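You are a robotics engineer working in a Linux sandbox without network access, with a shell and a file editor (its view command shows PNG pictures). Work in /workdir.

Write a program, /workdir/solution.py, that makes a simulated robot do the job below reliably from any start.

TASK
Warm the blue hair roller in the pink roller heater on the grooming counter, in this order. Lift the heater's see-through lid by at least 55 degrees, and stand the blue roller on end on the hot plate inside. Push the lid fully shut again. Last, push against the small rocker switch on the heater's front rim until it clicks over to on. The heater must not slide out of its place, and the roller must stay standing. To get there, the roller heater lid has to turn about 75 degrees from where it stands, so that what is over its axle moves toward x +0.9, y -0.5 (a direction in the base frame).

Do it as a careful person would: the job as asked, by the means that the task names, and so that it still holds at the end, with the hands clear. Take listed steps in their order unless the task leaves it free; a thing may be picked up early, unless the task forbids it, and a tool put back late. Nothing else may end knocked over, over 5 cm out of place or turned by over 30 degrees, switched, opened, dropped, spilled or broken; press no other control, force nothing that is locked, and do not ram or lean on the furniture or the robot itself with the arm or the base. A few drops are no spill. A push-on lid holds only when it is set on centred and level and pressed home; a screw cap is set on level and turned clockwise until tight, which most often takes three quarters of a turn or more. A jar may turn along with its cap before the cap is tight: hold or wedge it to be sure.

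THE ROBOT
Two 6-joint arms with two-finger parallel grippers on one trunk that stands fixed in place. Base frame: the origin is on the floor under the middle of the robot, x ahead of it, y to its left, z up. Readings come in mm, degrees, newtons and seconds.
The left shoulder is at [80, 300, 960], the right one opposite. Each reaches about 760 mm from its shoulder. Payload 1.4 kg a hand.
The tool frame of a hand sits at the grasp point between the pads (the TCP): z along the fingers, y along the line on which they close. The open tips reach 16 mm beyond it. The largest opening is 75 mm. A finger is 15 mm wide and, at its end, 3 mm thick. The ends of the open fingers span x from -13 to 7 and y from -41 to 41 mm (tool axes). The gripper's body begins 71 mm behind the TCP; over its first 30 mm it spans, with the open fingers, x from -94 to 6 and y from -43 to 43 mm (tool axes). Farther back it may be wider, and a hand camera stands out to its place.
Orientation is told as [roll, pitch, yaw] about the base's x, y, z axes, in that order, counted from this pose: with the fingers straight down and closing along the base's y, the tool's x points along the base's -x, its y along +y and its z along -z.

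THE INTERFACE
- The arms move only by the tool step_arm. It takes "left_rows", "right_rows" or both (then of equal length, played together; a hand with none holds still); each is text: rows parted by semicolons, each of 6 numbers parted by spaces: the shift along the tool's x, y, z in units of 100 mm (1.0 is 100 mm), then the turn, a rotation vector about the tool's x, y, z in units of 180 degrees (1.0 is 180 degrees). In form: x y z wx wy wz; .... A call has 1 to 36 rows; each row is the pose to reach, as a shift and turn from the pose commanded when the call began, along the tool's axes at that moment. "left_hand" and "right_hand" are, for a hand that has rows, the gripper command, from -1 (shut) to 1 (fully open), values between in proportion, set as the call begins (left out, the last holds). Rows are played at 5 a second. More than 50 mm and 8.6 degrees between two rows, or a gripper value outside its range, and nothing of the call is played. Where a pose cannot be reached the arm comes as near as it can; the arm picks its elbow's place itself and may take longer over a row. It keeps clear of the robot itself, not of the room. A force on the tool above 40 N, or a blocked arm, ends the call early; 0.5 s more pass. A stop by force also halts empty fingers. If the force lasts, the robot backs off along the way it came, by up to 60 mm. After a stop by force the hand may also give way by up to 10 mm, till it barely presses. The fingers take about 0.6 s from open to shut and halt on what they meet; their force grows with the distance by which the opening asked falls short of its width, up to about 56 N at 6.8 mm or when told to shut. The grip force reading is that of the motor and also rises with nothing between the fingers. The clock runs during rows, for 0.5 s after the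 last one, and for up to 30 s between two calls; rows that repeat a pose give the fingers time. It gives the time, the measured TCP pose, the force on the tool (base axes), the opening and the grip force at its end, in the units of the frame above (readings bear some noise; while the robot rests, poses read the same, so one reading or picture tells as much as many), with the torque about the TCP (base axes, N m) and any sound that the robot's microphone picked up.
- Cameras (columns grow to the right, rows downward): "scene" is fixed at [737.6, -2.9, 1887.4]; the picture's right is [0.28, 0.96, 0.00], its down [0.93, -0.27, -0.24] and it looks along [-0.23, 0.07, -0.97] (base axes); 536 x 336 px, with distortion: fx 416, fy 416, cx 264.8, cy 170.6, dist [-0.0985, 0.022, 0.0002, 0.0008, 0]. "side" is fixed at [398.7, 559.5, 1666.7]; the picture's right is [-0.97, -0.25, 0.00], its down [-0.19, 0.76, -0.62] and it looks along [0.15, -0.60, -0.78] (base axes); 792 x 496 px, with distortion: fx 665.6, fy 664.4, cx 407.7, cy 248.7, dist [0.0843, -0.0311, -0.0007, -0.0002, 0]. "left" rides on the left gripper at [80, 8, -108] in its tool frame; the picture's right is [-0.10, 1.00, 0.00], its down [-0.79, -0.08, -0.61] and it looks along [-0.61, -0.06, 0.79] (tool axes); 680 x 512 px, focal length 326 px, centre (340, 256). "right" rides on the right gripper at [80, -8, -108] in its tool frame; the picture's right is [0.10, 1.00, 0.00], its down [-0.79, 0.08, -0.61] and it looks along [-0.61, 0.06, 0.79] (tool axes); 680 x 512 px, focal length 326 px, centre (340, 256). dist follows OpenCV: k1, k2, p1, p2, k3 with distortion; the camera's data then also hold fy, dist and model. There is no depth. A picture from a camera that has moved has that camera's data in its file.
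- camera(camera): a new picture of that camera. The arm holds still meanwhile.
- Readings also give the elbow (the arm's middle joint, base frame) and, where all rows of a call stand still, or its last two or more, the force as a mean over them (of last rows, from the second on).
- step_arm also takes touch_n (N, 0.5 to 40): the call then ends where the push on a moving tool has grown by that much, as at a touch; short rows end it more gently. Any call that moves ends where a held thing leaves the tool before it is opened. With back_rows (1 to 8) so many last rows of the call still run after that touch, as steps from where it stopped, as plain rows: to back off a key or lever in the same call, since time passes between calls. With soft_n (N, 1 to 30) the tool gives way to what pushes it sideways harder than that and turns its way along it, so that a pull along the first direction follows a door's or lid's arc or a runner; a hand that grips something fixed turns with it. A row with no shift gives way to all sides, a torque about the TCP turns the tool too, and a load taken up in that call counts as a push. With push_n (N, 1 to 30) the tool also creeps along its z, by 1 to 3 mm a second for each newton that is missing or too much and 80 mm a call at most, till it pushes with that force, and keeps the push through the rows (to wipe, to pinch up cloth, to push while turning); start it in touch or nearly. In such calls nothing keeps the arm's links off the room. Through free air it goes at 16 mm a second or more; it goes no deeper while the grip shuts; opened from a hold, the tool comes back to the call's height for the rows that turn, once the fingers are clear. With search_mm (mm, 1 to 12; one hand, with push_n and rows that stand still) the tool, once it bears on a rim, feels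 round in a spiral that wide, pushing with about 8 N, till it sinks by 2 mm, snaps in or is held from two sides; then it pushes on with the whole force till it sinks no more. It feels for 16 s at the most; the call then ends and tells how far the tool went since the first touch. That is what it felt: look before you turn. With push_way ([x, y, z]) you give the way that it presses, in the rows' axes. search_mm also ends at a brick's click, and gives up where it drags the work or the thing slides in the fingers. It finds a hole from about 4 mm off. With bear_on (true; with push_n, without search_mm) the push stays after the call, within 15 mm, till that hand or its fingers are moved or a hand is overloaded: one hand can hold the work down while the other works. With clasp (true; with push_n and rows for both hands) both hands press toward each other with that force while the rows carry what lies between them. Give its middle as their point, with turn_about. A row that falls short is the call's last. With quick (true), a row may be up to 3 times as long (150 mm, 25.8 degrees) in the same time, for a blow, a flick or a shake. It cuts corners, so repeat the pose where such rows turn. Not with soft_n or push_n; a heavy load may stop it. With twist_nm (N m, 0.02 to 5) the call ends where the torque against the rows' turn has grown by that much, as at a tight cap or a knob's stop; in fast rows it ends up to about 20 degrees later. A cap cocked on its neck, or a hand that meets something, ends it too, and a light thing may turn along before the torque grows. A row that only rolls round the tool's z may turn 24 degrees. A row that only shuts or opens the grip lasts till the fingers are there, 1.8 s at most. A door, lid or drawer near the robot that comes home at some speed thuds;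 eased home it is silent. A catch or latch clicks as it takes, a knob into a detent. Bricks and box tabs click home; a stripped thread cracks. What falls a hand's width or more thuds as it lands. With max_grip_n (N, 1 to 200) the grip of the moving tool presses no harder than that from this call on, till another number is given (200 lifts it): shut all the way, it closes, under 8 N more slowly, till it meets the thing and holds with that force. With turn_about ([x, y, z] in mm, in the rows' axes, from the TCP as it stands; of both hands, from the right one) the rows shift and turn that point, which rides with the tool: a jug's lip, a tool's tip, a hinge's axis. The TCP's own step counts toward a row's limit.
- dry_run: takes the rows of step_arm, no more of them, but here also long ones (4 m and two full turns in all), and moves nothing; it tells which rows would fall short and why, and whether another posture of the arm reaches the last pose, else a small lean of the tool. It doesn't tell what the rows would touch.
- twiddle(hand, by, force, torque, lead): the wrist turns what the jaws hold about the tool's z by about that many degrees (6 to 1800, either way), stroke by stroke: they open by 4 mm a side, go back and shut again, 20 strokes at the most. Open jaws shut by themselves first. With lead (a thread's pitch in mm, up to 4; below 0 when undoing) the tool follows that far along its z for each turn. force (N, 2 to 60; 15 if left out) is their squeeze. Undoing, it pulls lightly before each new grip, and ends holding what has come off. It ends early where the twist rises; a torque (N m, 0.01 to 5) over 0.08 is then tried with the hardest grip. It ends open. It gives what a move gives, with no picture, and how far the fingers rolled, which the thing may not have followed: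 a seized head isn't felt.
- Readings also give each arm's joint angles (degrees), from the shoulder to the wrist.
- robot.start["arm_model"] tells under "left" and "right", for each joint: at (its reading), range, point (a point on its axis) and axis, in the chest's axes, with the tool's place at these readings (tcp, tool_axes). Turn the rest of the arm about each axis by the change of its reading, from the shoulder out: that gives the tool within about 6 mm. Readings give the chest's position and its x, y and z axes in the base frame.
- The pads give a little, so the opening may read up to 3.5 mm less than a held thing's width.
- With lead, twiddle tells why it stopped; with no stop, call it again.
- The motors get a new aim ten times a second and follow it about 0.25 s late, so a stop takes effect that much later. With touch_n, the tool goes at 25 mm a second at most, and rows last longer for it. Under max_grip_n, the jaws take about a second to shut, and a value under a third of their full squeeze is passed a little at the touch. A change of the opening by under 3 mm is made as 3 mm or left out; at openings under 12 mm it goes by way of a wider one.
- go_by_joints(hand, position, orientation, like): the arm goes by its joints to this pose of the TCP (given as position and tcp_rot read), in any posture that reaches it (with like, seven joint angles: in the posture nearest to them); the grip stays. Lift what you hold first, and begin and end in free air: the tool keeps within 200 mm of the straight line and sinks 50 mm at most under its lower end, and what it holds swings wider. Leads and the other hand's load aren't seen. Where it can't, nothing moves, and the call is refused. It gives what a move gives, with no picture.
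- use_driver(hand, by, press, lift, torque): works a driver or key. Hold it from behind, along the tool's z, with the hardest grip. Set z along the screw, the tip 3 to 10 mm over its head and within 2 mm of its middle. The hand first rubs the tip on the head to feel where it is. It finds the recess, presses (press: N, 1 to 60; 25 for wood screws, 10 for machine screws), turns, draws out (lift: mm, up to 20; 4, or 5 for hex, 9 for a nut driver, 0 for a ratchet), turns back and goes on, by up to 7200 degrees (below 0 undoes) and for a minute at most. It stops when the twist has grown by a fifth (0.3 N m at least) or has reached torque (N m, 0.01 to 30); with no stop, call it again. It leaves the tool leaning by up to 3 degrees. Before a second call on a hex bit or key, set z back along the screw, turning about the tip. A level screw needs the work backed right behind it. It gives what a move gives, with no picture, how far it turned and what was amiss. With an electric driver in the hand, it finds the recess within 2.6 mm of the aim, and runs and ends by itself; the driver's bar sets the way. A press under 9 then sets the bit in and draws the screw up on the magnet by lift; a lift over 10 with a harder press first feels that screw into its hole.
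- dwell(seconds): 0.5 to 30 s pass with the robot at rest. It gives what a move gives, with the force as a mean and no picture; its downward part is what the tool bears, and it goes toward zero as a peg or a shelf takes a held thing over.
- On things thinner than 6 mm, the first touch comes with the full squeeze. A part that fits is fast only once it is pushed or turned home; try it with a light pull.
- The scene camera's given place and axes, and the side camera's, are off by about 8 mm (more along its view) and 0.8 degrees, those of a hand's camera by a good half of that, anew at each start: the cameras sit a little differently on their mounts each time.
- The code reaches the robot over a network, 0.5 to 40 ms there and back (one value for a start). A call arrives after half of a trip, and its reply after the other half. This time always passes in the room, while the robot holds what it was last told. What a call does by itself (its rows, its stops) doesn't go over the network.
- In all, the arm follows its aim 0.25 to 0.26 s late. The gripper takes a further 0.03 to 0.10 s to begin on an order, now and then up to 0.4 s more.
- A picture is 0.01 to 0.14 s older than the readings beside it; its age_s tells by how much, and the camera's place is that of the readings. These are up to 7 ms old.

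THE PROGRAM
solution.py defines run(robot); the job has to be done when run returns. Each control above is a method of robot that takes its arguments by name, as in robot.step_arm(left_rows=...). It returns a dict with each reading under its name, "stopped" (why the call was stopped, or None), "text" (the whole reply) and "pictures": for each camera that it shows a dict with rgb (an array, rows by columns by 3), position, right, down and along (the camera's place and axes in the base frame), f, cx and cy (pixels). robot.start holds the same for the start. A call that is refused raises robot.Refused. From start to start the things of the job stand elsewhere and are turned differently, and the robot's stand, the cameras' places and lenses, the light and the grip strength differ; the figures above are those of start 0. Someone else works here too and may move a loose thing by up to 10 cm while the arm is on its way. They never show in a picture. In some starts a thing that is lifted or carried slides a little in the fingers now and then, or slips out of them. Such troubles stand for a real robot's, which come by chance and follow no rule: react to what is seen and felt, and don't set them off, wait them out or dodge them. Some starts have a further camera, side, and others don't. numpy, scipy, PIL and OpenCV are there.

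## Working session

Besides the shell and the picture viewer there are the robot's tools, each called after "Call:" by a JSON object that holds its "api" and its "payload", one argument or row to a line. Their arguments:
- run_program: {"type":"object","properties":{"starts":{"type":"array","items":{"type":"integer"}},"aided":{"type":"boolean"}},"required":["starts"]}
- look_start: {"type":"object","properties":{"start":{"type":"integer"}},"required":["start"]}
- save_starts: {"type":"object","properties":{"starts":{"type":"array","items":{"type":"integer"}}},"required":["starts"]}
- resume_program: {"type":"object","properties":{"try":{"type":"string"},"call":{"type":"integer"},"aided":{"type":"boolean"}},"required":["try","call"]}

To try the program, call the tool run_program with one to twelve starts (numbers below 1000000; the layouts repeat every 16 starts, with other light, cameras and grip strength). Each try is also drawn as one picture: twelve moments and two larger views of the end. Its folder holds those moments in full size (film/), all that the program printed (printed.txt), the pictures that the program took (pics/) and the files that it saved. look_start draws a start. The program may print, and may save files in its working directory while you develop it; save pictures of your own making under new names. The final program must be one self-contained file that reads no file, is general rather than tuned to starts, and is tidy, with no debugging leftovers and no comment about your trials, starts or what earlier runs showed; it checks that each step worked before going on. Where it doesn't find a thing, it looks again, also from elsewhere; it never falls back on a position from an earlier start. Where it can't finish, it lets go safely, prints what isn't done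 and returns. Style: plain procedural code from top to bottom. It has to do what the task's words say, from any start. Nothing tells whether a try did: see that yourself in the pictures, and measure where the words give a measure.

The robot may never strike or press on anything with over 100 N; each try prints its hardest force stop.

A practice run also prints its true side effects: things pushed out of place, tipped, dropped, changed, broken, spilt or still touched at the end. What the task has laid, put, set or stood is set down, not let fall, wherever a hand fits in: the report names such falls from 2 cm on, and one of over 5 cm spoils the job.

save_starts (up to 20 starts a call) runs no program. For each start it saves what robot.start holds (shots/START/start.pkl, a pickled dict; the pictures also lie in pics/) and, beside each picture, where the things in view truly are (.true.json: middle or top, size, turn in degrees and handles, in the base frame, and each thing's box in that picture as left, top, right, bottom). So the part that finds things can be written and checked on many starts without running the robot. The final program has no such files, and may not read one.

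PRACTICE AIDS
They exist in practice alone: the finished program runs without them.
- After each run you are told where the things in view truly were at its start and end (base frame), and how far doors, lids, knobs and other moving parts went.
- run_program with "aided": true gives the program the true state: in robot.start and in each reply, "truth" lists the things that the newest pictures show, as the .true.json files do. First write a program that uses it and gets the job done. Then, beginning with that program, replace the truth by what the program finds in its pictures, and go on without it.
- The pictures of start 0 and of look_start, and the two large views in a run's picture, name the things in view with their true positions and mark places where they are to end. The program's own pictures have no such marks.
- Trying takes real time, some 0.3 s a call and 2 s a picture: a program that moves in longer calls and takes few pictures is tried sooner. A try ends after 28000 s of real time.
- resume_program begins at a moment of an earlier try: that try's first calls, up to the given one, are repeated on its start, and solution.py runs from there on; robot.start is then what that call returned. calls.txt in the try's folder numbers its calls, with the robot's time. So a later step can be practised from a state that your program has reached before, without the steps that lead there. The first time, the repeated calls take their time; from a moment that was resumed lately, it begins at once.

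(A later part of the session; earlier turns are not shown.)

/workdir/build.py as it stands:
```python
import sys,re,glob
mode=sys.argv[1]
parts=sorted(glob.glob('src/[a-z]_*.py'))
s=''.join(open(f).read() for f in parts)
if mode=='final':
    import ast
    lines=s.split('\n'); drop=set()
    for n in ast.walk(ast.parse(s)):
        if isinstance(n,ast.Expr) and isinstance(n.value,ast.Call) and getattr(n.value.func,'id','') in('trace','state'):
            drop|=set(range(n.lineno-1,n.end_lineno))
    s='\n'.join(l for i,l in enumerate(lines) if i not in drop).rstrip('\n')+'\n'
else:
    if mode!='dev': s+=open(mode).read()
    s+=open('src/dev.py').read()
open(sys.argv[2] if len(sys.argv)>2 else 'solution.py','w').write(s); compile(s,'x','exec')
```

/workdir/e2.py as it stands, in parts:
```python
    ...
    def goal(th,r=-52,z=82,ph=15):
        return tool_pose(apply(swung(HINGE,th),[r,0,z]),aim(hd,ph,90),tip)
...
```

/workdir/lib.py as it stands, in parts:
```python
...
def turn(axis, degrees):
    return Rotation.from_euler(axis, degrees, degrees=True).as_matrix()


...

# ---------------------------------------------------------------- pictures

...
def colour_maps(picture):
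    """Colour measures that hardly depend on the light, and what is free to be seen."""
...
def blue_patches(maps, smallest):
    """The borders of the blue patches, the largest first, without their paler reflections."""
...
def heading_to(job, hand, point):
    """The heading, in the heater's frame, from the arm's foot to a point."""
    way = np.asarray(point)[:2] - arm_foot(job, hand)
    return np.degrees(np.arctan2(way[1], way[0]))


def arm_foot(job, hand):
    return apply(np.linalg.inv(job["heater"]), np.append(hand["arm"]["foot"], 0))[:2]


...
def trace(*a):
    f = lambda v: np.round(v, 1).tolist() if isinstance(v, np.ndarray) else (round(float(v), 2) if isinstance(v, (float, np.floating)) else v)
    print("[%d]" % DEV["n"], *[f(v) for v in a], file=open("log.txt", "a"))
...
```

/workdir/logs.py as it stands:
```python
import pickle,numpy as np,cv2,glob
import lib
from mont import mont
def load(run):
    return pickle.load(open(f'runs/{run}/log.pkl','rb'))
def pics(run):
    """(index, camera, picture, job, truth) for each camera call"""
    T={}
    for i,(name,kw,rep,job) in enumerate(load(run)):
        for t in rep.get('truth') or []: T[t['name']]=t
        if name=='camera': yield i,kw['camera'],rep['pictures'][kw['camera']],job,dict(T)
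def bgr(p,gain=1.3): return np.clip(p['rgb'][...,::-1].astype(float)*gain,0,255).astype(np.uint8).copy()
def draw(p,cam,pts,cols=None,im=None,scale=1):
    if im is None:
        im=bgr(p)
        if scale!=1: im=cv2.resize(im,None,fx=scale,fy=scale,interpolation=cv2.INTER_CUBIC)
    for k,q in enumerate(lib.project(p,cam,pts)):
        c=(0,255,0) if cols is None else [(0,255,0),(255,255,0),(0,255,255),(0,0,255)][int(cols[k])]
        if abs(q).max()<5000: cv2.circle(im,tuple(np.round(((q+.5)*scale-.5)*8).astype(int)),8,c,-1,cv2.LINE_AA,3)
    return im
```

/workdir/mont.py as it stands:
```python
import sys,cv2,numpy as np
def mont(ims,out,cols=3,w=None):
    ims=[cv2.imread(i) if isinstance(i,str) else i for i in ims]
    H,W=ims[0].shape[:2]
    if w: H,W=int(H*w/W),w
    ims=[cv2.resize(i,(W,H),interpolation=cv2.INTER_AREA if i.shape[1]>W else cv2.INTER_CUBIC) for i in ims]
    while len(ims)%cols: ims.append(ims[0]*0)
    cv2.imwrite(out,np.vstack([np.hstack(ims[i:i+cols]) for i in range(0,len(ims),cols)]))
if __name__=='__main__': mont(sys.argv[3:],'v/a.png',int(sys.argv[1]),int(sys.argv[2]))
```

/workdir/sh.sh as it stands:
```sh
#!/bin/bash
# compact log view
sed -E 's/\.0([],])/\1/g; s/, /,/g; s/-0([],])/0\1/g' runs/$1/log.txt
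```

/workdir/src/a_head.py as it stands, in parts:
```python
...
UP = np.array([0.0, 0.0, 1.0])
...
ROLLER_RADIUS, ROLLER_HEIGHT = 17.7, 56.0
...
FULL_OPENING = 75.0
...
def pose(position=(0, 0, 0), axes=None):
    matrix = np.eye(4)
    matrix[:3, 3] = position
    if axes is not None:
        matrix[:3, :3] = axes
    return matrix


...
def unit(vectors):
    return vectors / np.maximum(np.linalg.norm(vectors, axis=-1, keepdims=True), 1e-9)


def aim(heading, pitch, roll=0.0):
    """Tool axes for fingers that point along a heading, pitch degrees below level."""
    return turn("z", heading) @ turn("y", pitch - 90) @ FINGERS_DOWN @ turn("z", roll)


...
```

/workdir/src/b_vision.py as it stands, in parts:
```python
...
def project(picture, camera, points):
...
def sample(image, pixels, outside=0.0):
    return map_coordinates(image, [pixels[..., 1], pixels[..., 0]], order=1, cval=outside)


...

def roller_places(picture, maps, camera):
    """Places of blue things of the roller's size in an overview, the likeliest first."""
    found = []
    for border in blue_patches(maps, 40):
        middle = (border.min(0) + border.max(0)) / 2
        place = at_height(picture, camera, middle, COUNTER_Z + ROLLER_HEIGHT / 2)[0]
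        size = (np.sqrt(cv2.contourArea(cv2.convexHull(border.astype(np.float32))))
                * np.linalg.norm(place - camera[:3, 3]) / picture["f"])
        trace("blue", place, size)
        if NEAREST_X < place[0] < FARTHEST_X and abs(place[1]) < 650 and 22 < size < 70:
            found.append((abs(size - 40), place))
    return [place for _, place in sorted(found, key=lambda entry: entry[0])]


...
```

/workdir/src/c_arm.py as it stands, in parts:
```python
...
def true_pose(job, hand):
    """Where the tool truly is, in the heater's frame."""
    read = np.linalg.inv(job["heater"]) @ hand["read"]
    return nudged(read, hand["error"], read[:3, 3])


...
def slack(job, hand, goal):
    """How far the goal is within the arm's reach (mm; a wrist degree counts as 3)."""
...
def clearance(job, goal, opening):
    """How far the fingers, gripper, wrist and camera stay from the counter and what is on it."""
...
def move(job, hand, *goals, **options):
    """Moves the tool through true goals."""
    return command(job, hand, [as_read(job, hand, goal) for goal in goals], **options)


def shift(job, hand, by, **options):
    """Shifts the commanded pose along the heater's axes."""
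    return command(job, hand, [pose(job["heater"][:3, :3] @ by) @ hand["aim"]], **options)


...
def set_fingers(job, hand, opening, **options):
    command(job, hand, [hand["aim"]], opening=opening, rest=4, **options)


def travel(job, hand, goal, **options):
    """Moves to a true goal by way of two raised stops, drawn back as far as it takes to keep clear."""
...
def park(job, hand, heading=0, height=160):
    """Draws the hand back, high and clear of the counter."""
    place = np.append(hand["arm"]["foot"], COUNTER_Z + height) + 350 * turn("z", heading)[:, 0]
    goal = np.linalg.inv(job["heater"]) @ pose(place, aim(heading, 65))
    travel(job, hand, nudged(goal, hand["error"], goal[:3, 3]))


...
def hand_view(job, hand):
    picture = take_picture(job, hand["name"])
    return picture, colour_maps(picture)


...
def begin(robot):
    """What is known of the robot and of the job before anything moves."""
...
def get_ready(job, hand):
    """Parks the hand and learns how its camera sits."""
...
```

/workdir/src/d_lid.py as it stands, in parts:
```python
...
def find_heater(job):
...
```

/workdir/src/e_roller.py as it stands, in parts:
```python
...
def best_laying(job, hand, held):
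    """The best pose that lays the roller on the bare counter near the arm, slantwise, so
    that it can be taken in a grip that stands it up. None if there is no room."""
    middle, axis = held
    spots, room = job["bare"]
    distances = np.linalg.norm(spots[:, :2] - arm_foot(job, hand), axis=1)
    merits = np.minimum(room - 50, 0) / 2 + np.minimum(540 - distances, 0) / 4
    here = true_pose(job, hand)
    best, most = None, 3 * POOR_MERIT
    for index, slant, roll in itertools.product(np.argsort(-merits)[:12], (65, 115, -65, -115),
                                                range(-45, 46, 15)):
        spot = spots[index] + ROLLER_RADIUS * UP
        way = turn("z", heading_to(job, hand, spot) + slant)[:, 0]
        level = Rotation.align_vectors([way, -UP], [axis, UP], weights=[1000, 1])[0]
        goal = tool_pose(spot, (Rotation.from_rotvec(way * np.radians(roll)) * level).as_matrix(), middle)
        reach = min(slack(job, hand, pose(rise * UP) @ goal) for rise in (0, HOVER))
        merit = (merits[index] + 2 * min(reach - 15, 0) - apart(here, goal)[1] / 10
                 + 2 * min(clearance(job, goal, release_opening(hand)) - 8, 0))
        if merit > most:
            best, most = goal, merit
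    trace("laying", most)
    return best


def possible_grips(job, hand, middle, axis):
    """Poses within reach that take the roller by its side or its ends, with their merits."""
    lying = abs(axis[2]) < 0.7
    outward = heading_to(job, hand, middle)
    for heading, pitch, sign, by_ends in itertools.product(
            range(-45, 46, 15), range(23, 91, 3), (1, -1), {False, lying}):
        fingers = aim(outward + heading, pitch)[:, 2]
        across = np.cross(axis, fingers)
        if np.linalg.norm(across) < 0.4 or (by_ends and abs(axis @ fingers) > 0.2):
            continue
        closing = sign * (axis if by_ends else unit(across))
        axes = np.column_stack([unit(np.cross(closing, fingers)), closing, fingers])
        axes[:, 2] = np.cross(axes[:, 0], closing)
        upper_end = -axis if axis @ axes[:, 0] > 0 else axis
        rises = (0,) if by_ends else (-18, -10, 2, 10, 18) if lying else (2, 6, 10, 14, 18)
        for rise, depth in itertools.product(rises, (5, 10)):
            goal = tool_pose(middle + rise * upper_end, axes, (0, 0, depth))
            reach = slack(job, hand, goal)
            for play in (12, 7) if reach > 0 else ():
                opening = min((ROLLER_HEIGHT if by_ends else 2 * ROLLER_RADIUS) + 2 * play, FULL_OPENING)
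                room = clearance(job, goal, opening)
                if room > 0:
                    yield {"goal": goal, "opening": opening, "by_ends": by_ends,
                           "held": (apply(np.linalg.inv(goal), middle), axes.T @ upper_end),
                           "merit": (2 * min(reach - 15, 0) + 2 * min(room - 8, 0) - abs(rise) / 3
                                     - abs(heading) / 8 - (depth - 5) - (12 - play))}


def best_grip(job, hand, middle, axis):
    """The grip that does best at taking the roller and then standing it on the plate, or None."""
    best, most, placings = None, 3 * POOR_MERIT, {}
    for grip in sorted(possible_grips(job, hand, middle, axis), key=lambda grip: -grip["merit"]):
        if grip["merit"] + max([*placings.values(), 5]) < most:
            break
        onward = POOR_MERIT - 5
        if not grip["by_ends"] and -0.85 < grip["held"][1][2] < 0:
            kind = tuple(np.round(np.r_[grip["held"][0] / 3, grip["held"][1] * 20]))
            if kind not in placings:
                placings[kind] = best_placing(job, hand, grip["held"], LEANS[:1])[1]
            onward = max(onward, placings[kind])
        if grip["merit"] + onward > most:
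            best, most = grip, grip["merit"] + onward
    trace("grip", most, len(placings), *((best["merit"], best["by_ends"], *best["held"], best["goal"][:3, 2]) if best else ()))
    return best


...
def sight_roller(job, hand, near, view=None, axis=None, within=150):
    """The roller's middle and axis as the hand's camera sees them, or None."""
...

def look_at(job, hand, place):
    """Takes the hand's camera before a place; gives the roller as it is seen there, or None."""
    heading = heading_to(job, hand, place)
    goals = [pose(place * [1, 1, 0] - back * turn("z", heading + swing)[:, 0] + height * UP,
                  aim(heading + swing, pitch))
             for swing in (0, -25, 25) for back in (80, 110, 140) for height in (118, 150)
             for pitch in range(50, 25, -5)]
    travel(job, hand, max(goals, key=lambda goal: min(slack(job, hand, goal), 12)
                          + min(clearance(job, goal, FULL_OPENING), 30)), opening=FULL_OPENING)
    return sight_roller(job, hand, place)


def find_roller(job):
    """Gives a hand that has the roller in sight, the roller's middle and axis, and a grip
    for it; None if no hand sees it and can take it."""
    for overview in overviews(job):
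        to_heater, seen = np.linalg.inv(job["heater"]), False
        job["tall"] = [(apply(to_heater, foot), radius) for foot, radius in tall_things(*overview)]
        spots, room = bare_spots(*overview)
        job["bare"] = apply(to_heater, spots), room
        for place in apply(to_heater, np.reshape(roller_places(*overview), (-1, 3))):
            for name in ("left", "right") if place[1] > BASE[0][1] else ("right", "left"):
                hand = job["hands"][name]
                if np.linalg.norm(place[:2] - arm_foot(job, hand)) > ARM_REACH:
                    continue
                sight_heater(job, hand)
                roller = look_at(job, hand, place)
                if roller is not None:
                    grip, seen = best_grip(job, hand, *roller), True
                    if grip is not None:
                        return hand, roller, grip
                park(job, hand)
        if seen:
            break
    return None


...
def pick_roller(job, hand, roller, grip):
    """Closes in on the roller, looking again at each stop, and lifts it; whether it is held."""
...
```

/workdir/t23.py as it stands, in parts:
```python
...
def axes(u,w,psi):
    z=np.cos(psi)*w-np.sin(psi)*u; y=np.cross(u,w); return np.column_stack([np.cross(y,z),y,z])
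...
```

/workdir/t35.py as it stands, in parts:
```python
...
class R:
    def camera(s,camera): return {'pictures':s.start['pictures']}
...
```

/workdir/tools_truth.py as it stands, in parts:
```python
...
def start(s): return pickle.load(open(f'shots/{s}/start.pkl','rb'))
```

Call:
{"api": "run_program", "payload": {
  "starts": [0,1,2,3,7,12],
  "aided": true
}}

```text
start 0: the program ran to its end; ended at 144 s after 99 calls; force stops 0; side effects: none; picture: runs/022_start0/film.png
truly, at the start (base frame, mm): roller heater lid middle [683.0, 148.0, 950.0], turned to -0.0 degrees (shut 0.0, open 95.0); blue hair roller middle [633.0, -43.0, 878.0], turned -76.0 degrees; roller heater hot plate top [684.0, 148.0, 889.0], turned -120.0 degrees; roller heater switch middle [569.0, 116.0, 889.0], turned to -12.0 degrees (shut -12.0, open 12.0); comb middle [524.0, -140.0, 852.0], turned -98.0 degrees; orange flannel middle [595.0, -421.0, 853.0], its own corners [[464.0, -334.0, 853.0], [506.0, -548.0, 853.0], [722.0, -506.0, 853.0], [680.0, -292.0, 853.0]], 100% lying open; roller heater middle [667.0, 158.0, 882.0], turned -120.0 degrees; electric toothbrush middle [694.0, -200.0, 958.0], turned -90.0 degrees; hair dryer middle [727.0, 490.0, 889.0], turned -90.0 degrees; pink bath sponge middle [574.0, -620.0, 870.0]; grooming counter top drawer middle [640.0, 0.0, 709.0], slid to 0.0 (shut 0.0, open 336.0)
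truly, at the end (base frame, mm): roller heater lid middle [752.0, 108.0, 989.0], turned to 74.3 degrees (shut 0.0, open 95.0); blue hair roller middle [654.0, 120.0, 917.0], turned 160.0 degrees; roller heater hot plate top [684.0, 148.0, 889.0], turned -120.0 degrees; roller heater switch middle [569.0, 116.0, 889.0], turned to -12.0 degrees (shut -12.0, open 12.0); comb middle [524.0, -140.0, 852.0], turned -98.0 degrees; orange flannel middle [595.0, -421.0, 853.0], its own corners [[464.0, -334.0, 853.0], [506.0, -548.0, 853.0], [722.0, -506.0, 853.0], [680.0, -292.0, 853.0]], 100% lying open; electric toothbrush middle [694.0, -200.0, 958.0], turned -90.0 degrees; roller heater middle [667.0, 157.0, 882.0], turned -120.0 degrees; hair dryer middle [727.0, 490.0, 889.0], turned -90.0 degrees; pink bath sponge middle [574.0, -620.0, 870.0]; hand soap pump head middle [821.0, -450.0, 1004.0], slid to -0.0 (shut 0.0, open 16.0)
truly, parts that move: roller heater lid turns from 0 (shut) to 95 (open) degrees: -0 at the start, -0 to 74.5 on the way, 74.3 at the end; roller heater switch turns from -12 (shut) to 12 (open) degrees: -12 at the start, -12 to -12 on the way, -12 at the end; grooming counter top drawer slides from 0 (shut) to 336 (open) mm: 0 at the start, 0 to 0 on the way, 0 at the end; hand soap pump head slides from 0 (shut) to 16 (open) mm: -0 at the start, -0 to -0 on the way, -0 at the end; counter power point third switch turns from -12 (shut) to 12 (open) degrees: 12 at the start, 12 to 12 on the way, 12 at the end; counter power point fourth switch turns from -12 (shut) to 12 (open) degrees: -12 at the start, -12 to -12 on the way, -12 at the end; grooming counter second drawer slides from 0 (shut) to 336 (open) mm: 0 at the start, 0 to 0 on the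 way, 0 at the end; hair dryer switch slides from 0 (shut) to 20 (open) mm: 0 at the start, 0 to 0 on the way, 0 at the end
Not done: shut the lid, switch on (experiment over).

start 1: the program ran to its end; ended at 244 s after 171 calls; force stops 0; side effects: none; picture: runs/022_start1/film.png
truly, at the start (base frame, mm): roller heater lid middle [683.0, 48.0, 950.0], turned to -0.0 degrees (shut 0.0, open 95.0); blue hair roller middle [620.0, -212.0, 878.0], turned 153.0 degrees; roller heater hot plate top [684.0, 48.0, 889.0], turned -120.0 degrees; roller heater switch middle [569.0, 16.0, 889.0], turned to -12.0 degrees (shut -12.0, open 12.0); comb middle [524.0, -240.0, 852.0], turned -98.0 degrees; hair dryer middle [727.0, 390.0, 889.0], turned -90.0 degrees; orange flannel middle [595.0, -521.0, 853.0], its own corners [[464.0, -434.0, 853.0], [506.0, -648.0, 853.0], [722.0, -606.0, 853.0], [680.0, -392.0, 853.0]], 100% lying open; electric toothbrush middle [694.0, -300.0, 958.0], turned -90.0 degrees; hair dryer switch middle [724.0, 342.0, 904.0], slid to 0.0 (shut 0.0, open 20.0); grooming counter top drawer middle [640.0, -100.0, 709.0], slid to 0.0 (shut 0.0, open 336.0); roller heater middle [667.0, 58.0, 882.0], turned -120.0 degrees; toothbrush charger middle [824.0, -200.0, 871.0], turned -90.0 degrees; grooming counter left door middle [485.0, 364.0, 458.0], turned to 0.0 degrees (shut 0.0, open 100.0)
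truly, at the end (base frame, mm): roller heater lid middle [752.0, 9.0, 989.0], turned to 74.0 degrees (shut 0.0, open 95.0); blue hair roller middle [681.0, 50.0, 917.0], turned -94.0 degrees; roller heater hot plate top [684.0, 48.0, 889.0], turned -120.0 degrees; roller heater switch middle [569.0, 16.0, 889.0], turned to -12.0 degrees (shut -12.0, open 12.0); comb middle [524.0, -240.0, 852.0], turned -98.0 degrees; electric toothbrush middle [694.0, -300.0, 958.0], turned -90.0 degrees; hair dryer middle [727.0, 390.0, 889.0], turned -90.0 degrees; orange flannel middle [595.0, -521.0, 853.0], its own corners [[464.0, -434.0, 853.0], [506.0, -648.0, 853.0], [722.0, -606.0, 853.0], [680.0, -392.0, 853.0]], 100% lying open; hair dryer switch middle [724.0, 342.0, 904.0], slid to 0.0 (shut 0.0, open 20.0); roller heater middle [667.0, 58.0, 882.0], turned -120.0 degrees; grooming counter top drawer middle [640.0, -100.0, 709.0], slid to 0.0 (shut 0.0, open 336.0)
truly, parts that move: roller heater lid turns from 0 (shut) to 95 (open) degrees: -0 at the start, -0 to 74.2 on the way, 74 at the end; roller heater switch turns from -12 (shut) to 12 (open) degrees: -12 at the start, -12 to -12 on the way, -12 at the end; hair dryer switch slides from 0 (shut) to 20 (open) mm: 0 at the start, 0 to 0 on the way, 0 at the end; grooming counter top drawer slides from 0 (shut) to 336 (open) mm: 0 at the start, 0 to 0 on the way, 0 at the end; grooming counter left door turns from 0 (shut) to 100 (open) degrees: 0 at the start, 0 to 0 on the way, 0 at the end; counter power point second switch turns from -12 (shut) to 12 (open) degrees: 12 at the start, 12 to 12 on the way, 12 at the end; counter power point third switch turns from -12 (shut) to 12 (open) degrees: 12 at the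 start, 12 to 12 on the way, 12 at the end; counter power point first switch turns from -12 (shut) to 12 (open) degrees: 12 at the start, 12 to 12 on the way, 12 at the end
Not done: shut the lid, switch on (experiment over).

start 2: the program ran to its end; ended at 192 s after 133 calls; force stops 0; side effects: none; picture: runs/022_start2/film.png
truly, at the start (base frame, mm): roller heater lid middle [733.0, 98.0, 950.0], turned to -0.0 degrees (shut 0.0, open 95.0); blue hair roller middle [691.0, -125.0, 878.0], turned -167.0 degrees; roller heater hot plate top [734.0, 98.0, 889.0], turned -120.0 degrees; roller heater switch middle [619.0, 66.0, 889.0], turned to -12.0 degrees (shut -12.0, open 12.0); comb middle [574.0, -190.0, 852.0], turned -98.0 degrees; orange flannel middle [645.0, -471.0, 853.0], its own corners [[514.0, -384.0, 853.0], [556.0, -598.0, 853.0], [772.0, -556.0, 853.0], [730.0, -342.0, 853.0]], 100% lying open; electric toothbrush middle [744.0, -250.0, 958.0], turned -90.0 degrees; hair dryer middle [777.0, 440.0, 889.0], turned -90.0 degrees; roller heater middle [717.0, 108.0, 882.0], turned -120.0 degrees; grooming counter top drawer middle [690.0, -50.0, 709.0], slid to 0.0 (shut 0.0, open 336.0); pink bath sponge middle [624.0, -670.0, 870.0]
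truly, at the end (base frame, mm): roller heater lid middle [802.0, 58.0, 989.0], turned to 74.4 degrees (shut 0.0, open 95.0); blue hair roller middle [708.0, 57.0, 917.0], turned 54.0 degrees; roller heater hot plate top [734.0, 98.0, 889.0], turned -120.0 degrees; roller heater switch middle [619.0, 66.0, 889.0], turned to -12.0 degrees (shut -12.0, open 12.0); comb middle [574.0, -190.0, 852.0], turned -98.0 degrees; orange flannel middle [645.0, -471.0, 853.0], its own corners [[514.0, -384.0, 853.0], [556.0, -598.0, 853.0], [772.0, -556.0, 853.0], [730.0, -342.0, 853.0]], 100% lying open; electric toothbrush middle [744.0, -250.0, 958.0], turned -90.0 degrees; hair dryer middle [777.0, 440.0, 889.0], turned -90.0 degrees; roller heater middle [717.0, 107.0, 882.0], turned -120.0 degrees
truly, parts that move: roller heater lid turns from 0 (shut) to 95 (open) degrees: -0 at the start, -0 to 74.8 on the way, 74.4 at the end; roller heater switch turns from -12 (shut) to 12 (open) degrees: -12 at the start, -12 to -12 on the way, -12 at the end; grooming counter top drawer slides from 0 (shut) to 336 (open) mm: 0 at the start, 0 to 0 on the way, 0 at the end; counter power point second switch turns from -12 (shut) to 12 (open) degrees: 12 at the start, 12 to 12 on the way, 12 at the end; counter power point third switch turns from -12 (shut) to 12 (open) degrees: 12 at the start, 12 to 12 on the way, 12 at the end; counter power point first switch turns from -12 (shut) to 12 (open) degrees: 12 at the start, 12 to 12 on the way, 12 at the end; counter power point fourth switch turns from -12 (shut) to 12 (open) degrees: -12 at the start, -12 to -12 on the way, -12 at the end; hand soap pump head slides from 0 (shut) to 16 (open) mm: -0 at the start, -0 to -0 on the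 way, -0 at the end
Not done: shut the lid, switch on (experiment over).

start 3: the program ran to its end; ended at 164 s after 111 calls; force stops 0; side effects: blue hair roller tipped; picture: runs/022_start3/film.png
truly, at the start (base frame, mm): roller heater lid middle [683.0, 98.0, 950.0], turned to -0.0 degrees (shut 0.0, open 95.0); blue hair roller middle [620.0, -189.0, 878.0], turned -149.0 degrees; roller heater hot plate top [684.0, 98.0, 889.0], turned -120.0 degrees; roller heater switch middle [569.0, 66.0, 889.0], turned to -12.0 degrees (shut -12.0, open 12.0); comb middle [524.0, -190.0, 852.0], turned -98.0 degrees; orange flannel middle [595.0, -471.0, 853.0], its own corners [[464.0, -384.0, 853.0], [506.0, -598.0, 853.0], [722.0, -556.0, 853.0], [680.0, -342.0, 853.0]], 100% lying open; electric toothbrush middle [694.0, -250.0, 958.0], turned -90.0 degrees; hair dryer middle [727.0, 440.0, 889.0], turned -90.0 degrees; roller heater middle [667.0, 108.0, 882.0], turned -120.0 degrees; hair dryer switch middle [724.0, 392.0, 904.0], slid to 0.0 (shut 0.0, open 20.0); grooming counter top drawer middle [640.0, -50.0, 709.0], slid to 0.0 (shut 0.0, open 336.0); pink bath sponge middle [574.0, -670.0, 870.0]
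truly, at the end (base frame, mm): roller heater lid middle [752.0, 59.0, 989.0], turned to 74.1 degrees (shut 0.0, open 95.0); blue hair roller middle [672.0, 72.0, 917.0], turned -174.0 degrees; roller heater hot plate top [684.0, 98.0, 889.0], turned -120.0 degrees; roller heater switch middle [569.0, 66.0, 889.0], turned to -12.0 degrees (shut -12.0, open 12.0); comb middle [524.0, -190.0, 852.0], turned -98.0 degrees; orange flannel middle [595.0, -471.0, 853.0], its own corners [[464.0, -384.0, 853.0], [506.0, -598.0, 853.0], [722.0, -556.0, 853.0], [680.0, -342.0, 853.0]], 100% lying open; electric toothbrush middle [694.0, -250.0, 958.0], turned -90.0 degrees; hair dryer middle [727.0, 440.0, 889.0], turned -90.0 degrees; hair dryer switch middle [724.0, 392.0, 904.0], slid to 0.0 (shut 0.0, open 20.0); roller heater middle [667.0, 108.0, 882.0], turned -120.0 degrees; pink bath sponge middle [574.0, -670.0, 870.0]
truly, parts that move: roller heater lid turns from 0 (shut) to 95 (open) degrees: -0 at the start, -0 to 74.4 on the way, 74.1 at the end; roller heater switch turns from -12 (shut) to 12 (open) degrees: -12 at the start, -12 to -12 on the way, -12 at the end; hair dryer switch slides from 0 (shut) to 20 (open) mm: 0 at the start, 0 to 0 on the way, 0 at the end; grooming counter top drawer slides from 0 (shut) to 336 (open) mm: 0 at the start, 0 to 0 on the way, 0 at the end; counter power point second switch turns from -12 (shut) to 12 (open) degrees: 12 at the start, 12 to 12 on the way, 12 at the end; counter power point third switch turns from -12 (shut) to 12 (open) degrees: 12 at the start, 12 to 12 on the way, 12 at the end; counter power point first switch turns from -12 (shut) to 12 (open) degrees: 12 at the start, 12 to 12 on the way, 12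 at the end; counter power point fourth switch turns from -12 (shut) to 12 (open) degrees: -12 at the start, -12 to -12 on the way, -12 at the end
Not done: shut the lid, switch on (experiment over).

start 7: the program ran to its end; ended at 193 s after 134 calls; force stops 0; side effects: none; picture: runs/022_start7/film.png
truly, at the start (base frame, mm): roller heater lid middle [733.0, 48.0, 950.0], turned to -0.0 degrees (shut 0.0, open 95.0); blue hair roller middle [645.0, -143.0, 878.0], turned -47.0 degrees; roller heater hot plate top [734.0, 48.0, 889.0], turned -120.0 degrees; roller heater switch middle [619.0, 16.0, 889.0], turned to -12.0 degrees (shut -12.0, open 12.0); comb middle [574.0, -240.0, 852.0], turned -98.0 degrees; orange flannel middle [645.0, -521.0, 853.0], its own corners [[514.0, -434.0, 853.0], [556.0, -648.0, 853.0], [772.0, -606.0, 853.0], [730.0, -392.0, 853.0]], 100% lying open; hair dryer middle [777.0, 390.0, 889.0], turned -90.0 degrees; electric toothbrush middle [744.0, -300.0, 958.0], turned -90.0 degrees; hair dryer switch middle [774.0, 342.0, 904.0], slid to 0.0 (shut 0.0, open 20.0); grooming counter top drawer middle [690.0, -100.0, 709.0], slid to 0.0 (shut 0.0, open 336.0); roller heater middle [717.0, 58.0, 882.0], turned -120.0 degrees
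truly, at the end (base frame, mm): roller heater lid middle [802.0, 9.0, 989.0], turned to 74.0 degrees (shut 0.0, open 95.0); blue hair roller middle [709.0, 6.0, 917.0], turned -91.0 degrees; roller heater hot plate top [734.0, 48.0, 889.0], turned -120.0 degrees; roller heater switch middle [619.0, 16.0, 889.0], turned to -12.0 degrees (shut -12.0, open 12.0); comb middle [574.0, -240.0, 852.0], turned -98.0 degrees; hair dryer middle [777.0, 390.0, 889.0], turned -90.0 degrees; electric toothbrush middle [744.0, -300.0, 958.0], turned -90.0 degrees; orange flannel middle [645.0, -521.0, 853.0], its own corners [[514.0, -434.0, 853.0], [556.0, -648.0, 853.0], [772.0, -606.0, 853.0], [730.0, -392.0, 853.0]], 100% lying open; hair dryer switch middle [774.0, 342.0, 904.0], slid to 0.0 (shut 0.0, open 20.0); roller heater middle [717.0, 58.0, 882.0], turned -120.0 degrees
truly, parts that move: roller heater lid turns from 0 (shut) to 95 (open) degrees: -0 at the start, -0 to 75.1 on the way, 74 at the end; roller heater switch turns from -12 (shut) to 12 (open) degrees: -12 at the start, -12 to -12 on the way, -12 at the end; hair dryer switch slides from 0 (shut) to 20 (open) mm: 0 at the start, 0 to 0 on the way, 0 at the end; grooming counter top drawer slides from 0 (shut) to 336 (open) mm: 0 at the start, 0 to 0 on the way, 0 at the end; counter power point second switch turns from -12 (shut) to 12 (open) degrees: 12 at the start, 12 to 12 on the way, 12 at the end; counter power point third switch turns from -12 (shut) to 12 (open) degrees: 12 at the start, 12 to 12 on the way, 12 at the end; counter power point first switch turns from -12 (shut) to 12 (open) degrees: 12 at the start, 12 to 12 on the way, 12 at the end; counter power point fourth switch turns from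 -12 (shut) to 12 (open) degrees: -12 at the start, -12 to -12 on the way, -12 at the end
Not done: shut the lid, switch on (experiment over).

start 12: the program ran to its end; ended at 189 s after 128 calls; force stops 0; side effects: none; picture: runs/022_start12/film.png
truly, at the start (base frame, mm): roller heater lid middle [683.0, 98.0, 950.0], turned to -0.0 degrees (shut 0.0, open 95.0); blue hair roller middle [607.0, -135.0, 878.0], turned 14.0 degrees; roller heater hot plate top [684.0, 98.0, 889.0], turned -120.0 degrees; roller heater switch middle [569.0, 66.0, 889.0], turned to -12.0 degrees (shut -12.0, open 12.0); comb middle [524.0, -190.0, 852.0], turned -98.0 degrees; orange flannel middle [595.0, -471.0, 853.0], its own corners [[464.0, -384.0, 853.0], [506.0, -598.0, 853.0], [722.0, -556.0, 853.0], [680.0, -342.0, 853.0]], 100% lying open; electric toothbrush middle [694.0, -250.0, 958.0], turned -90.0 degrees; hair dryer middle [727.0, 440.0, 889.0], turned -90.0 degrees; roller heater middle [667.0, 108.0, 882.0], turned -120.0 degrees; hair dryer switch middle [724.0, 392.0, 904.0], slid to 0.0 (shut 0.0, open 20.0); grooming counter top drawer middle [640.0, -50.0, 709.0], slid to 0.0 (shut 0.0, open 336.0); pink bath sponge middle [574.0, -670.0, 870.0]
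truly, at the end (base frame, mm): roller heater lid middle [752.0, 58.0, 989.0], turned to 74.6 degrees (shut 0.0, open 95.0); blue hair roller middle [660.0, 65.0, 917.0], turned -132.0 degrees; roller heater hot plate top [684.0, 98.0, 889.0], turned -120.0 degrees; roller heater switch middle [569.0, 66.0, 889.0], turned to -12.0 degrees (shut -12.0, open 12.0); comb middle [524.0, -190.0, 852.0], turned -98.0 degrees; orange flannel middle [595.0, -471.0, 853.0], its own corners [[464.0, -384.0, 853.0], [506.0, -598.0, 853.0], [722.0, -556.0, 853.0], [680.0, -342.0, 853.0]], 100% lying open; electric toothbrush middle [694.0, -250.0, 958.0], turned -90.0 degrees; hair dryer middle [727.0, 440.0, 889.0], turned -90.0 degrees; hair dryer switch middle [724.0, 392.0, 904.0], slid to 0.0 (shut 0.0, open 20.0); roller heater middle [667.0, 107.0, 882.0], turned -120.0 degrees; pink bath sponge middle [574.0, -670.0, 870.0]
truly, parts that move: roller heater lid turns from 0 (shut) to 95 (open) degrees: -0 at the start, -0 to 74.6 on the way, 74.6 at the end; roller heater switch turns from -12 (shut) to 12 (open) degrees: -12 at the start, -12 to -12 on the way, -12 at the end; hair dryer switch slides from 0 (shut) to 20 (open) mm: 0 at the start, 0 to 0 on the way, 0 at the end; grooming counter top drawer slides from 0 (shut) to 336 (open) mm: 0 at the start, 0 to 0 on the way, 0 at the end; counter power point second switch turns from -12 (shut) to 12 (open) degrees: 12 at the start, 12 to 12 on the way, 12 at the end; counter power point third switch turns from -12 (shut) to 12 (open) degrees: 12 at the start, 12 to 12 on the way, 12 at the end; counter power point first switch turns from -12 (shut) to 12 (open) degrees: 12 at the start, 12 to 12 on the way, 12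 at the end; counter power point fourth switch turns from -12 (shut) to 12 (open) degrees: -12 at the start, -12 to -12 on the way, -12 at the end
Not done: shut the lid, switch on (experiment over).
```

```bash
cd /workdir && ./sm.py 022; for s in 0 1 2 3 7 12; do echo == $s; ./sh.sh 022_start$s | grep "after drop\|released\|gripped" | sed -E 's/ t [0-9.]+ tcp.* w / /' | cut -c1-100; done
```

```text
022_start0 5:L0.0 31:L75.0 35:L75.0 37:gri-9.12 49:grip34.8 53:note dropped at [57.0, -192.0, 108.0] 59:L75.0 61:gri-19.13 77:grip34.8 79:pla1.68 84:reg(58,0.80) 92:released 97:L75.0
022_start1 5:L0.0 32:L74.5 36:L74.5 38:gri-2.35 49:grip34.6 53:thud 53:note dropped at [-5.0, -181.0, 134.0] 59:L74.5 61:gri-44.79 63:right hand out of reach, approached as far as the arm can: r 77:grip56.6 78:right hand out of reach, approached as far as the arm can: r 80:pla-47.21 80:lay-13.69 93:released 99:L74.5 101:gri-42.68 103:left hand out of reach, approached as far as the arm can: ro 114:grip56.8 115:left hand out of reach, approached as far as the arm can: ro 117:pla-47.11 117:lay-13.95 127:released 133:L74.5 135:gri-10.59 147:grip33.4 149:pla2.03 152:reg(120,0.53) 154:reg(28,0.93) 164:released 169:L74.5
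022_start2 5:L0.0 32:L75.0 36:L75.0 38:gri-23.6 50:grip35.1 54:note dropped at [84.0, -220.0, 90.0] 60:L75.0 62:gri-56.49 74:grip57.2 76:pla-48.05 76:lay-10.61 87:released 93:L75.0 95:gri-21.79 109:grip33.2 111:pla1.87 126:released 131:L75.0
022_start3 5:L0.0 33:L74.5 37:L74.5 39:gri-4.41 42:noroller 47:L74.5 49:gri-4.23 62:grip33.3 66:note dropped at [90.0, -171.0, 116.0] 72:L74.5 74:gri-21.09 88:grip33.1 90:pla4.08 95:reg(33,0.46) 104:released 109:L74.5
022_start7 5:L0.0 31:L74.5 35:L74.5 37:gri-8.72 49:grip33.8 53:note dropped at [38.0, -216.0, 112.0] 59:L74.5 61:gri-56.76 74:grip57.6 76:pla-37.01 76:lay-9.98 87:released 93:L74.5 95:gri-16.5 112:grip33.1 114:pla2.08 117:reg(133,0.59) 119:reg(64,0.69) 127:released 132:L74.5
022_start12 5:L0.0 31:L75.0 35:L75.0 37:gri-4.98 49:grip35.1 53:thud 53:note dropped at [-35.0, -143.0, 148.0] 59:L75.0 61:gri-63.33 74:grip34.8 76:pla-214.12 76:lay-10.76 85:released 91:L75.0 93:gri-13.94 105:grip33.6 107:pla1.58 112:reg(76,0.70) 121:released 126:L75.0
== 0
[49] gripped 34.8 [74.3,-12,[70,-189,29],0]
[55] after drop 0.0 [74.3,-12,[-10,-184,17],90]
[77] gripped 34.8 [74.3,-12,[-10,-188,17],90]
[92] released 52.9 [74.3,-12,[7,-39,67],0]
== 1
[49] gripped 34.6 [74,-12,[94,-257,29],0]
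[55] after drop 0.0 [74,-12,[-51,-200,17],90]
[77] gripped 56.6 [74,-12,[-50,-199,17],90]
[93] released 74.6 [74,-12,[-171,-99,17],90]
[114] gripped 56.8 [74,-12,[-171,-99,19],90]
[127] released 74.6 [74,-12,[-164,-17,17],90]
[147] gripped 33.4 [74,-12,[-165,-17,17],90]
[164] released 51.4 [74,-12,[16,0,67],0]
== 2
[50] gripped 35.1 [74.3,-12,[95,-215,29],0]
[56] after drop 0.6 [74.3,-12,[15,-181,17],90]
[74] gripped 57.2 [74.3,-12,[13,-179,19],90]
[87] released 74.7 [74.3,-12,[82,-448,17],90]
[109] gripped 33.2 [74.3,-12,[82,-448,17],90]
[126] released 50.9 [74.4,-12,[17,-48,67],0]
== 3
[62] gripped 33.3 [74.1,-12,[164,-196,29],0]
[68] after drop 0.0 [74.1,-12,[-26,-223,17],90]
[88] gripped 33.1 [74.1,-12,[-26,-223,17],90]
[104] released 51.2 [74.1,-12,[22,-29,67],180]
== 7
[49] gripped 33.8 [74,-12,[39,-211,29],0]
[55] after drop 0.0 [74,-12,[116,-249,17],90]
[74] gripped 57.6 [74,-12,[116,-248,17],90]
[87] released 74.4 [74,-12,[-59,-204,17],90]
[112] gripped 33.1 [74,-12,[-61,-204,17],90]
[127] released 51.1 [74,-12,[19,-49,67],0]
== 12
[49] gripped 35.1 [74.6,-12,[68,-238,29],0]
[55] after drop 0.0 [74.6,-12,[97,-147,17],90]
[74] gripped 34.8 [74.6,-12,[94,-148,17],90]
[85] released 52.8 [74.6,-12,[135,-388,17],90]
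[105] gripped 33.6 [74.6,-12,[135,-388,17],90]
[121] released 51.6 [74.6,-12,[15,-40,67],0]
```

```bash
cd /workdir && cat > t40.py <<'E'
from logs import *
from lib import *
import sys,re
ims=[]
for a in sys.argv[1:]:
    run,n=a.split(':'); L=load(run); n=int(n)
    while not(L[n][0]=='camera' and L[n][1]['camera'] in('left','right')): n+=1
    p=list(L[n][2]['pictures'].values())[0]; m=colour_maps(p)
    b=blue_patches(m,100)
    if not b: continue
    c=(b[0].min(0)+b[0].max(0))/2; r=max(np.ptp(b[0],axis=0))*0.65
    M=np.array([[190/r,0,190-c[0]*190/r],[0,190/r,190-c[1]*190/r]])
    im=cv2.warpAffine(bgr(p,1.8),M,(380,380),flags=cv2.INTER_CUBIC)
    cv2.putText(im,'%s:%d'%(run[4:],n),(5,372),0,.6,(255,255,255),1); ims.append(im)
mont(ims,'v/a.png',4,380)
E
./sh.sh 022_start3 | grep "\] roller" | cut -c1-70 | tr '\n' ';'; python3 t40.py 022_start3:49 022_start3:58 022_start3:63 022_start3:74 022_start3:82 022_start3:86 022_start3:90 022_start3:95 022_start2:62 022_start2:69 022_start2:103 022_start2:111
```

```text
[39] roller [116.4,-283.5,25.3] [0,0,1] 0.31;[42] roller 1.5;[49] roller [170.6,-195.2,25] [0,0,1] 0.31;[52] roller [170.3,-192.9,27.1] [0,0,1] 0.66;[55] roller [167.3,-192.3,27.6] [0,0,1] 0.65;[58] roller [164.8,-190.6,28.1] [0,0,1] 0.79;[64] roller [163,-193.5,53.8] [0,0,1] 0.49;[74] roller [-18.4,-223.2,13] [0.6,-0.8,0] 0.36;[77] roller [-21.5,-224.2,7.8] [0.7,-0.8,-0.1] 0.7;[80] roller [-23.6,-222.1,7.6] [0.7,-0.8,0] 0.56;[84] roller [-24.7,-221.4,8.3] [0.7,-0.8,0] 0.68;[90] roller [-25.2,-220.9,59.6] [0.7,-0.8,0] 0.37;[93] roller [-28.2,-129.5,121.4] [0.2,0.4,0.9] 0.43;[95] roller [18,-32.5,110.2] [0,0,1] 0.51;[109] roller [21,-28.1,68.5] [0,0,1] 0.37;
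```

View /workdir/v/a.png

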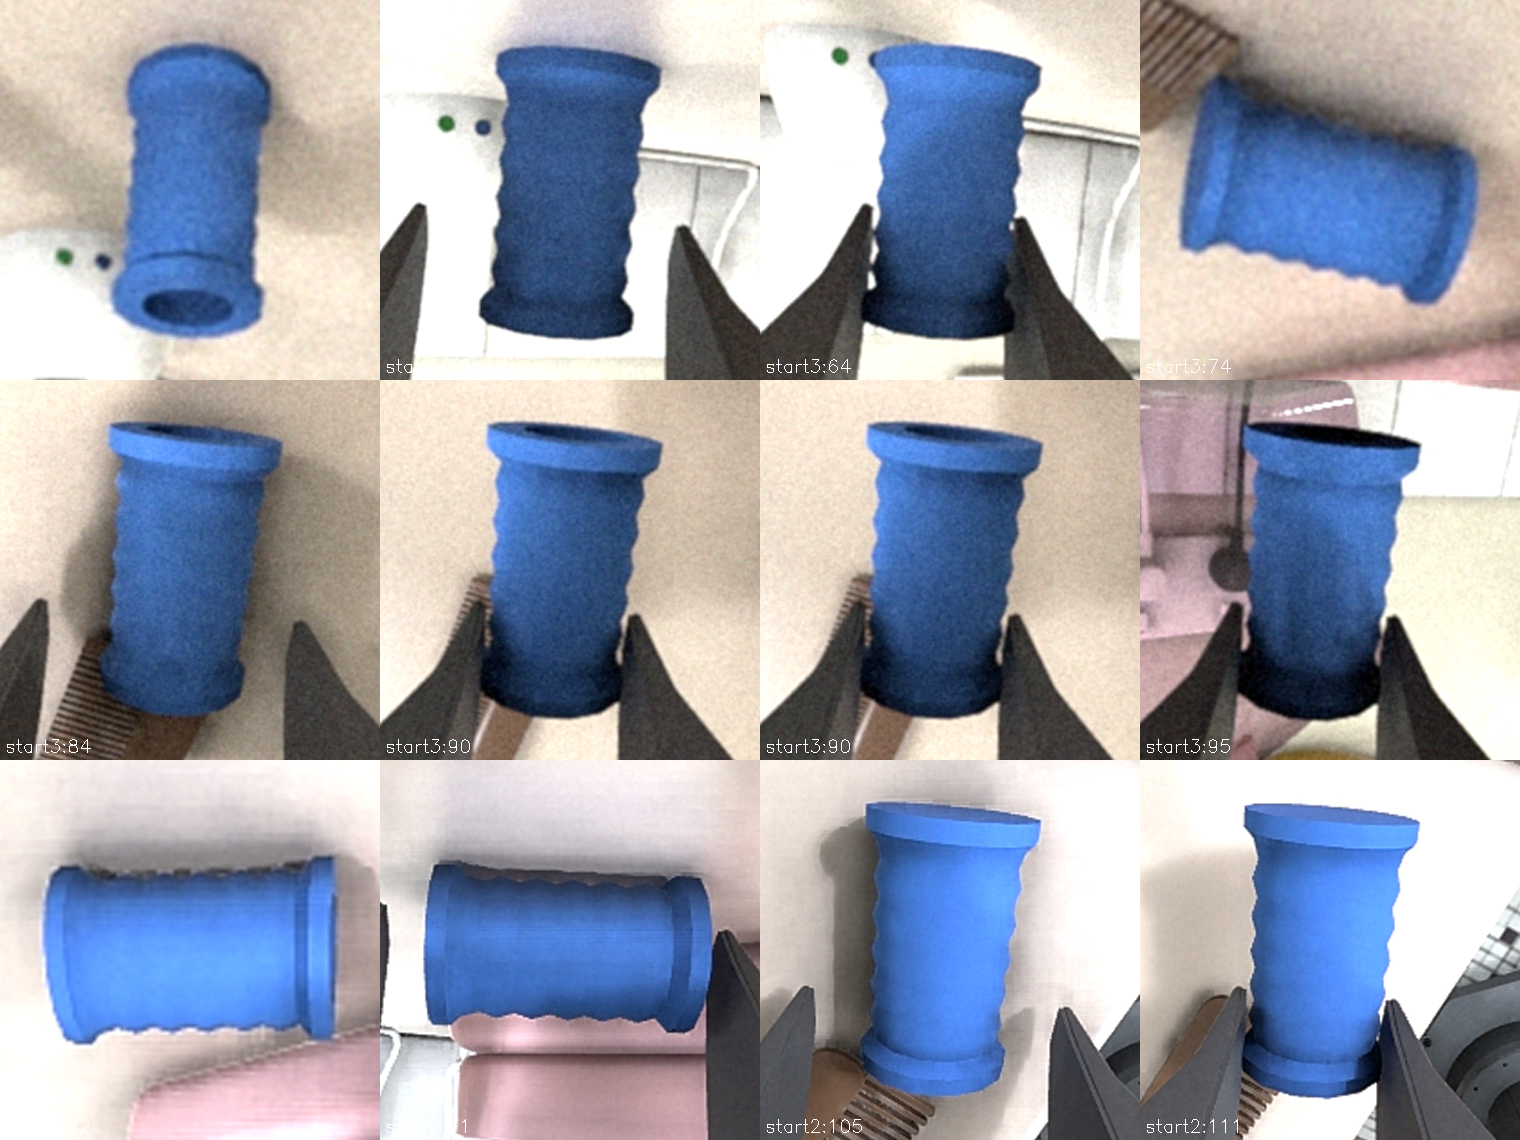

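```bash
cd /workdir && python3 - <<'E'
def sub(f,a,b,n=1):
    s=open(f).read(); assert s.count(a)>=1,(f,a); open(f,'w').write(s.replace(a,b,n))
f='src/e_roller.py'
sub(f,'''        upper_end = -axis if axis @ axes[:, 0] > 0 else axis
''','')
sub(f,'middle + rise * upper_end','middle + rise * axis')
sub(f,'axes.T @ upper_end','axes.T @ axis')
sub(f,'''        if not grip["by_ends"] and -0.85 < grip["held"][1][2] < 0:
''','''        if grip["held"][1][0] < -0.5 and grip["held"][1][2] < 0:
''')
sub(f,'''yield {"goal": goal, "opening": opening, "by_ends": by_ends,''','''yield {"goal": goal, "opening": opening,''')
sub(f,'best["merit"], best["by_ends"], ','best["merit"], ')
E
python3 build.py dev lib.py; cat > t41.py <<'E'
from logs import *
from lib import *
import lib,time
out=[]
lib.trace=lambda *a:out.append(a)
L=load('022_start2'); job=L[96][3]
for name,spots in (('right',[(82,-448),(-59,-204),(30,-300)]),('left',[(-164,-17)])):
  hand=job['hands'][name]
  for sp in spots:
    mid=np.array([*sp,17.7]); h=heading_to(job,hand,mid); row=[]
    for phi in range(-180,180,20):
        out.clear(); best_grip(job,hand,mid,turn('z',h+phi)[:,0]); row.append('%d:%d'%(phi,out[-1][1]))
    print(name,sp,'d %d'%np.linalg.norm(mid[:2]-arm_foot(job,hand)),*row)
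E
time python3 t41.py
```

```text
right (82, -448) d 499 -180:-45 -160:-42 -140:-46 -120:-13 -100:-18 -80:-27 -60:-44 -40:-46 -20:-42 0:-45 20:-42 40:-46 60:-44 80:-27 100:-18 120:-13 140:-46 160:-42
right (-59, -204) d 562 -180:-45 -160:-48 -140:-50 -120:-15 -100:-25 -80:-45 -60:-46 -40:-50 -20:-48 0:-45 20:-48 40:-50 60:-46 80:-45 100:-25 120:-15 140:-50 160:-48
right (30, -300) d 544 -180:-45 -160:-47 -140:-48 -120:-13 -100:-21 -80:-42 -60:-46 -40:-48 -20:-47 0:-45 20:-47 40:-48 60:-46 80:-42 100:-21 120:-13 140:-48 160:-47
left (-164, -17) d 521 -180:-45 -160:-47 -140:-48 -120:-11 -100:-15 -80:-24 -60:-45 -40:-48 -20:-47 0:-45 20:-47 40:-48 60:-45 80:-26 100:-15 120:-10 140:-48 160:-47
real	1m49.872s
user	1m48.926s
sys	0m0.104s
```

```bash
cd /workdir && python3 - <<'E'
def sub(f,a,b,n=1):
    s=open(f).read(); assert s.count(a)>=1,(f,a); open(f,'w').write(s.replace(a,b,n))
f='src/e_roller.py'
s=open(f).read()
i=s.index('def look_at'); j=s.index('def find_roller')
s=s[:i]+'''def look_at(job, hand, place, axis=UP):
    """Takes the hand's camera before a place, if it can along an axis; gives the view."""
    heading = heading_to(job, hand, place)
    goals = [pose(place * [1, 1, 0] - back * turn("z", heading + swing)[:, 0] + height * UP,
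                  aim(heading + swing, pitch))
             for swing in (0, -25, 25, -50, 50) for back in (80, 110, 140) for height in (118, 150)
             for pitch in range(50, 25, -5)]
    travel(job, hand, max(goals, key=lambda goal: min(slack(job, hand, goal), 12)
                          + min(clearance(job, goal, FULL_OPENING), 30)
                          + 25 * min(abs(unit(goal[:2, 2]) @ axis[:2]), 0.8) * (axis[2] < 0.7)),
           opening=FULL_OPENING)
    return hand_view(job, hand)


def inspect_roller(job, hand, place):
    """The middle of the roller near a place, and its axis toward its upper end, or None."""
    roller = sight_roller(job, hand, place, look_at(job, hand, place))
    if roller is not None and abs(roller[1][2]) < 0.7:
        view = look_at(job, hand, *roller)
        roller = sight_roller(job, hand, roller[0], view)
        if roller is not None:
            return roller[0], toward_bore(*view, true_pose(job, hand) @ hand["mount"], *roller)
    return roller


'''+s[j:]
s=s.replace('roller = look_at(job, hand, place)','roller = inspect_roller(job, hand, place)')
s=s.replace('(65, 115, -65, -115)','(115, -115, 105, -105)')
s=s.replace(' * (axis[2] < 0.7)),','),')
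open(f,'w').write(s)
sub('src/b_vision.py','''def roller_places(''','''def toward_bore(picture, maps, camera, middle, axis):
    """The axis pointed at the roller's upper end. That has a bore; the lower end is even."""
    axis = axis * np.sign(axis @ (camera[:3, 3] - middle))
    angles = np.radians(np.arange(0, 360, 15))
    circle = np.c_[np.cos(angles), np.sin(angles)] @ np.linalg.svd(axis[None])[2][1:]
    face = middle + axis * ROLLER_HEIGHT / 2 + np.arange(2, 14)[:, None, None] * circle
    light = sample(maps["light"], project(picture, camera, face))
    trace("bore", np.std(light), axis @ unit(camera[:3, 3] - middle))
    return axis if np.std(light) > 0.07 else -axis


def roller_places(''')
E
cat > e_bore.py <<'E'

def run(robot):
    job = begin(robot)
    for h in job["hands"].values(): get_ready(job, h)
    find_heater(job)
    rng = np.random.default_rng(int(abs(robot.start["pictures"]["scene"]["position"][0]) * 10))
    for k in range(7):
        found = find_roller(job)
        if found is None: break
        hand, roller, grip = found
        if pick_roller(job, hand, roller, grip):
            here = true_pose(job, hand)
            if abs(roller[1][2]) > 0.7:
                move(job, hand, here @ pose(axes=turn("z", 35)))
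            else:
                spots, room = job["bare"]
                goals = [pose(spots[i] * [1, 1, 0] + (here[2, 3] - 12) * UP, turn("z", rng.uniform(-120, 120)) @ here[:3, :3]) for i in rng.choice(len(spots), 400) if room[i] > 45]
                goals = [g for g in goals if slack(job, hand, g) > 20 and clearance(job, g, 75) > 10 and 450 < np.linalg.norm(g[:2, 3] - arm_foot(job, hand)) < 620]
                if goals: travel(job, hand, goals[0])
            set_fingers(job, hand, 75); hand["held"] = None
            shift(job, hand, 30 * UP)
        park(job, hand)
E
python3 build.py e_bore.py
```

```text
(no output)
```

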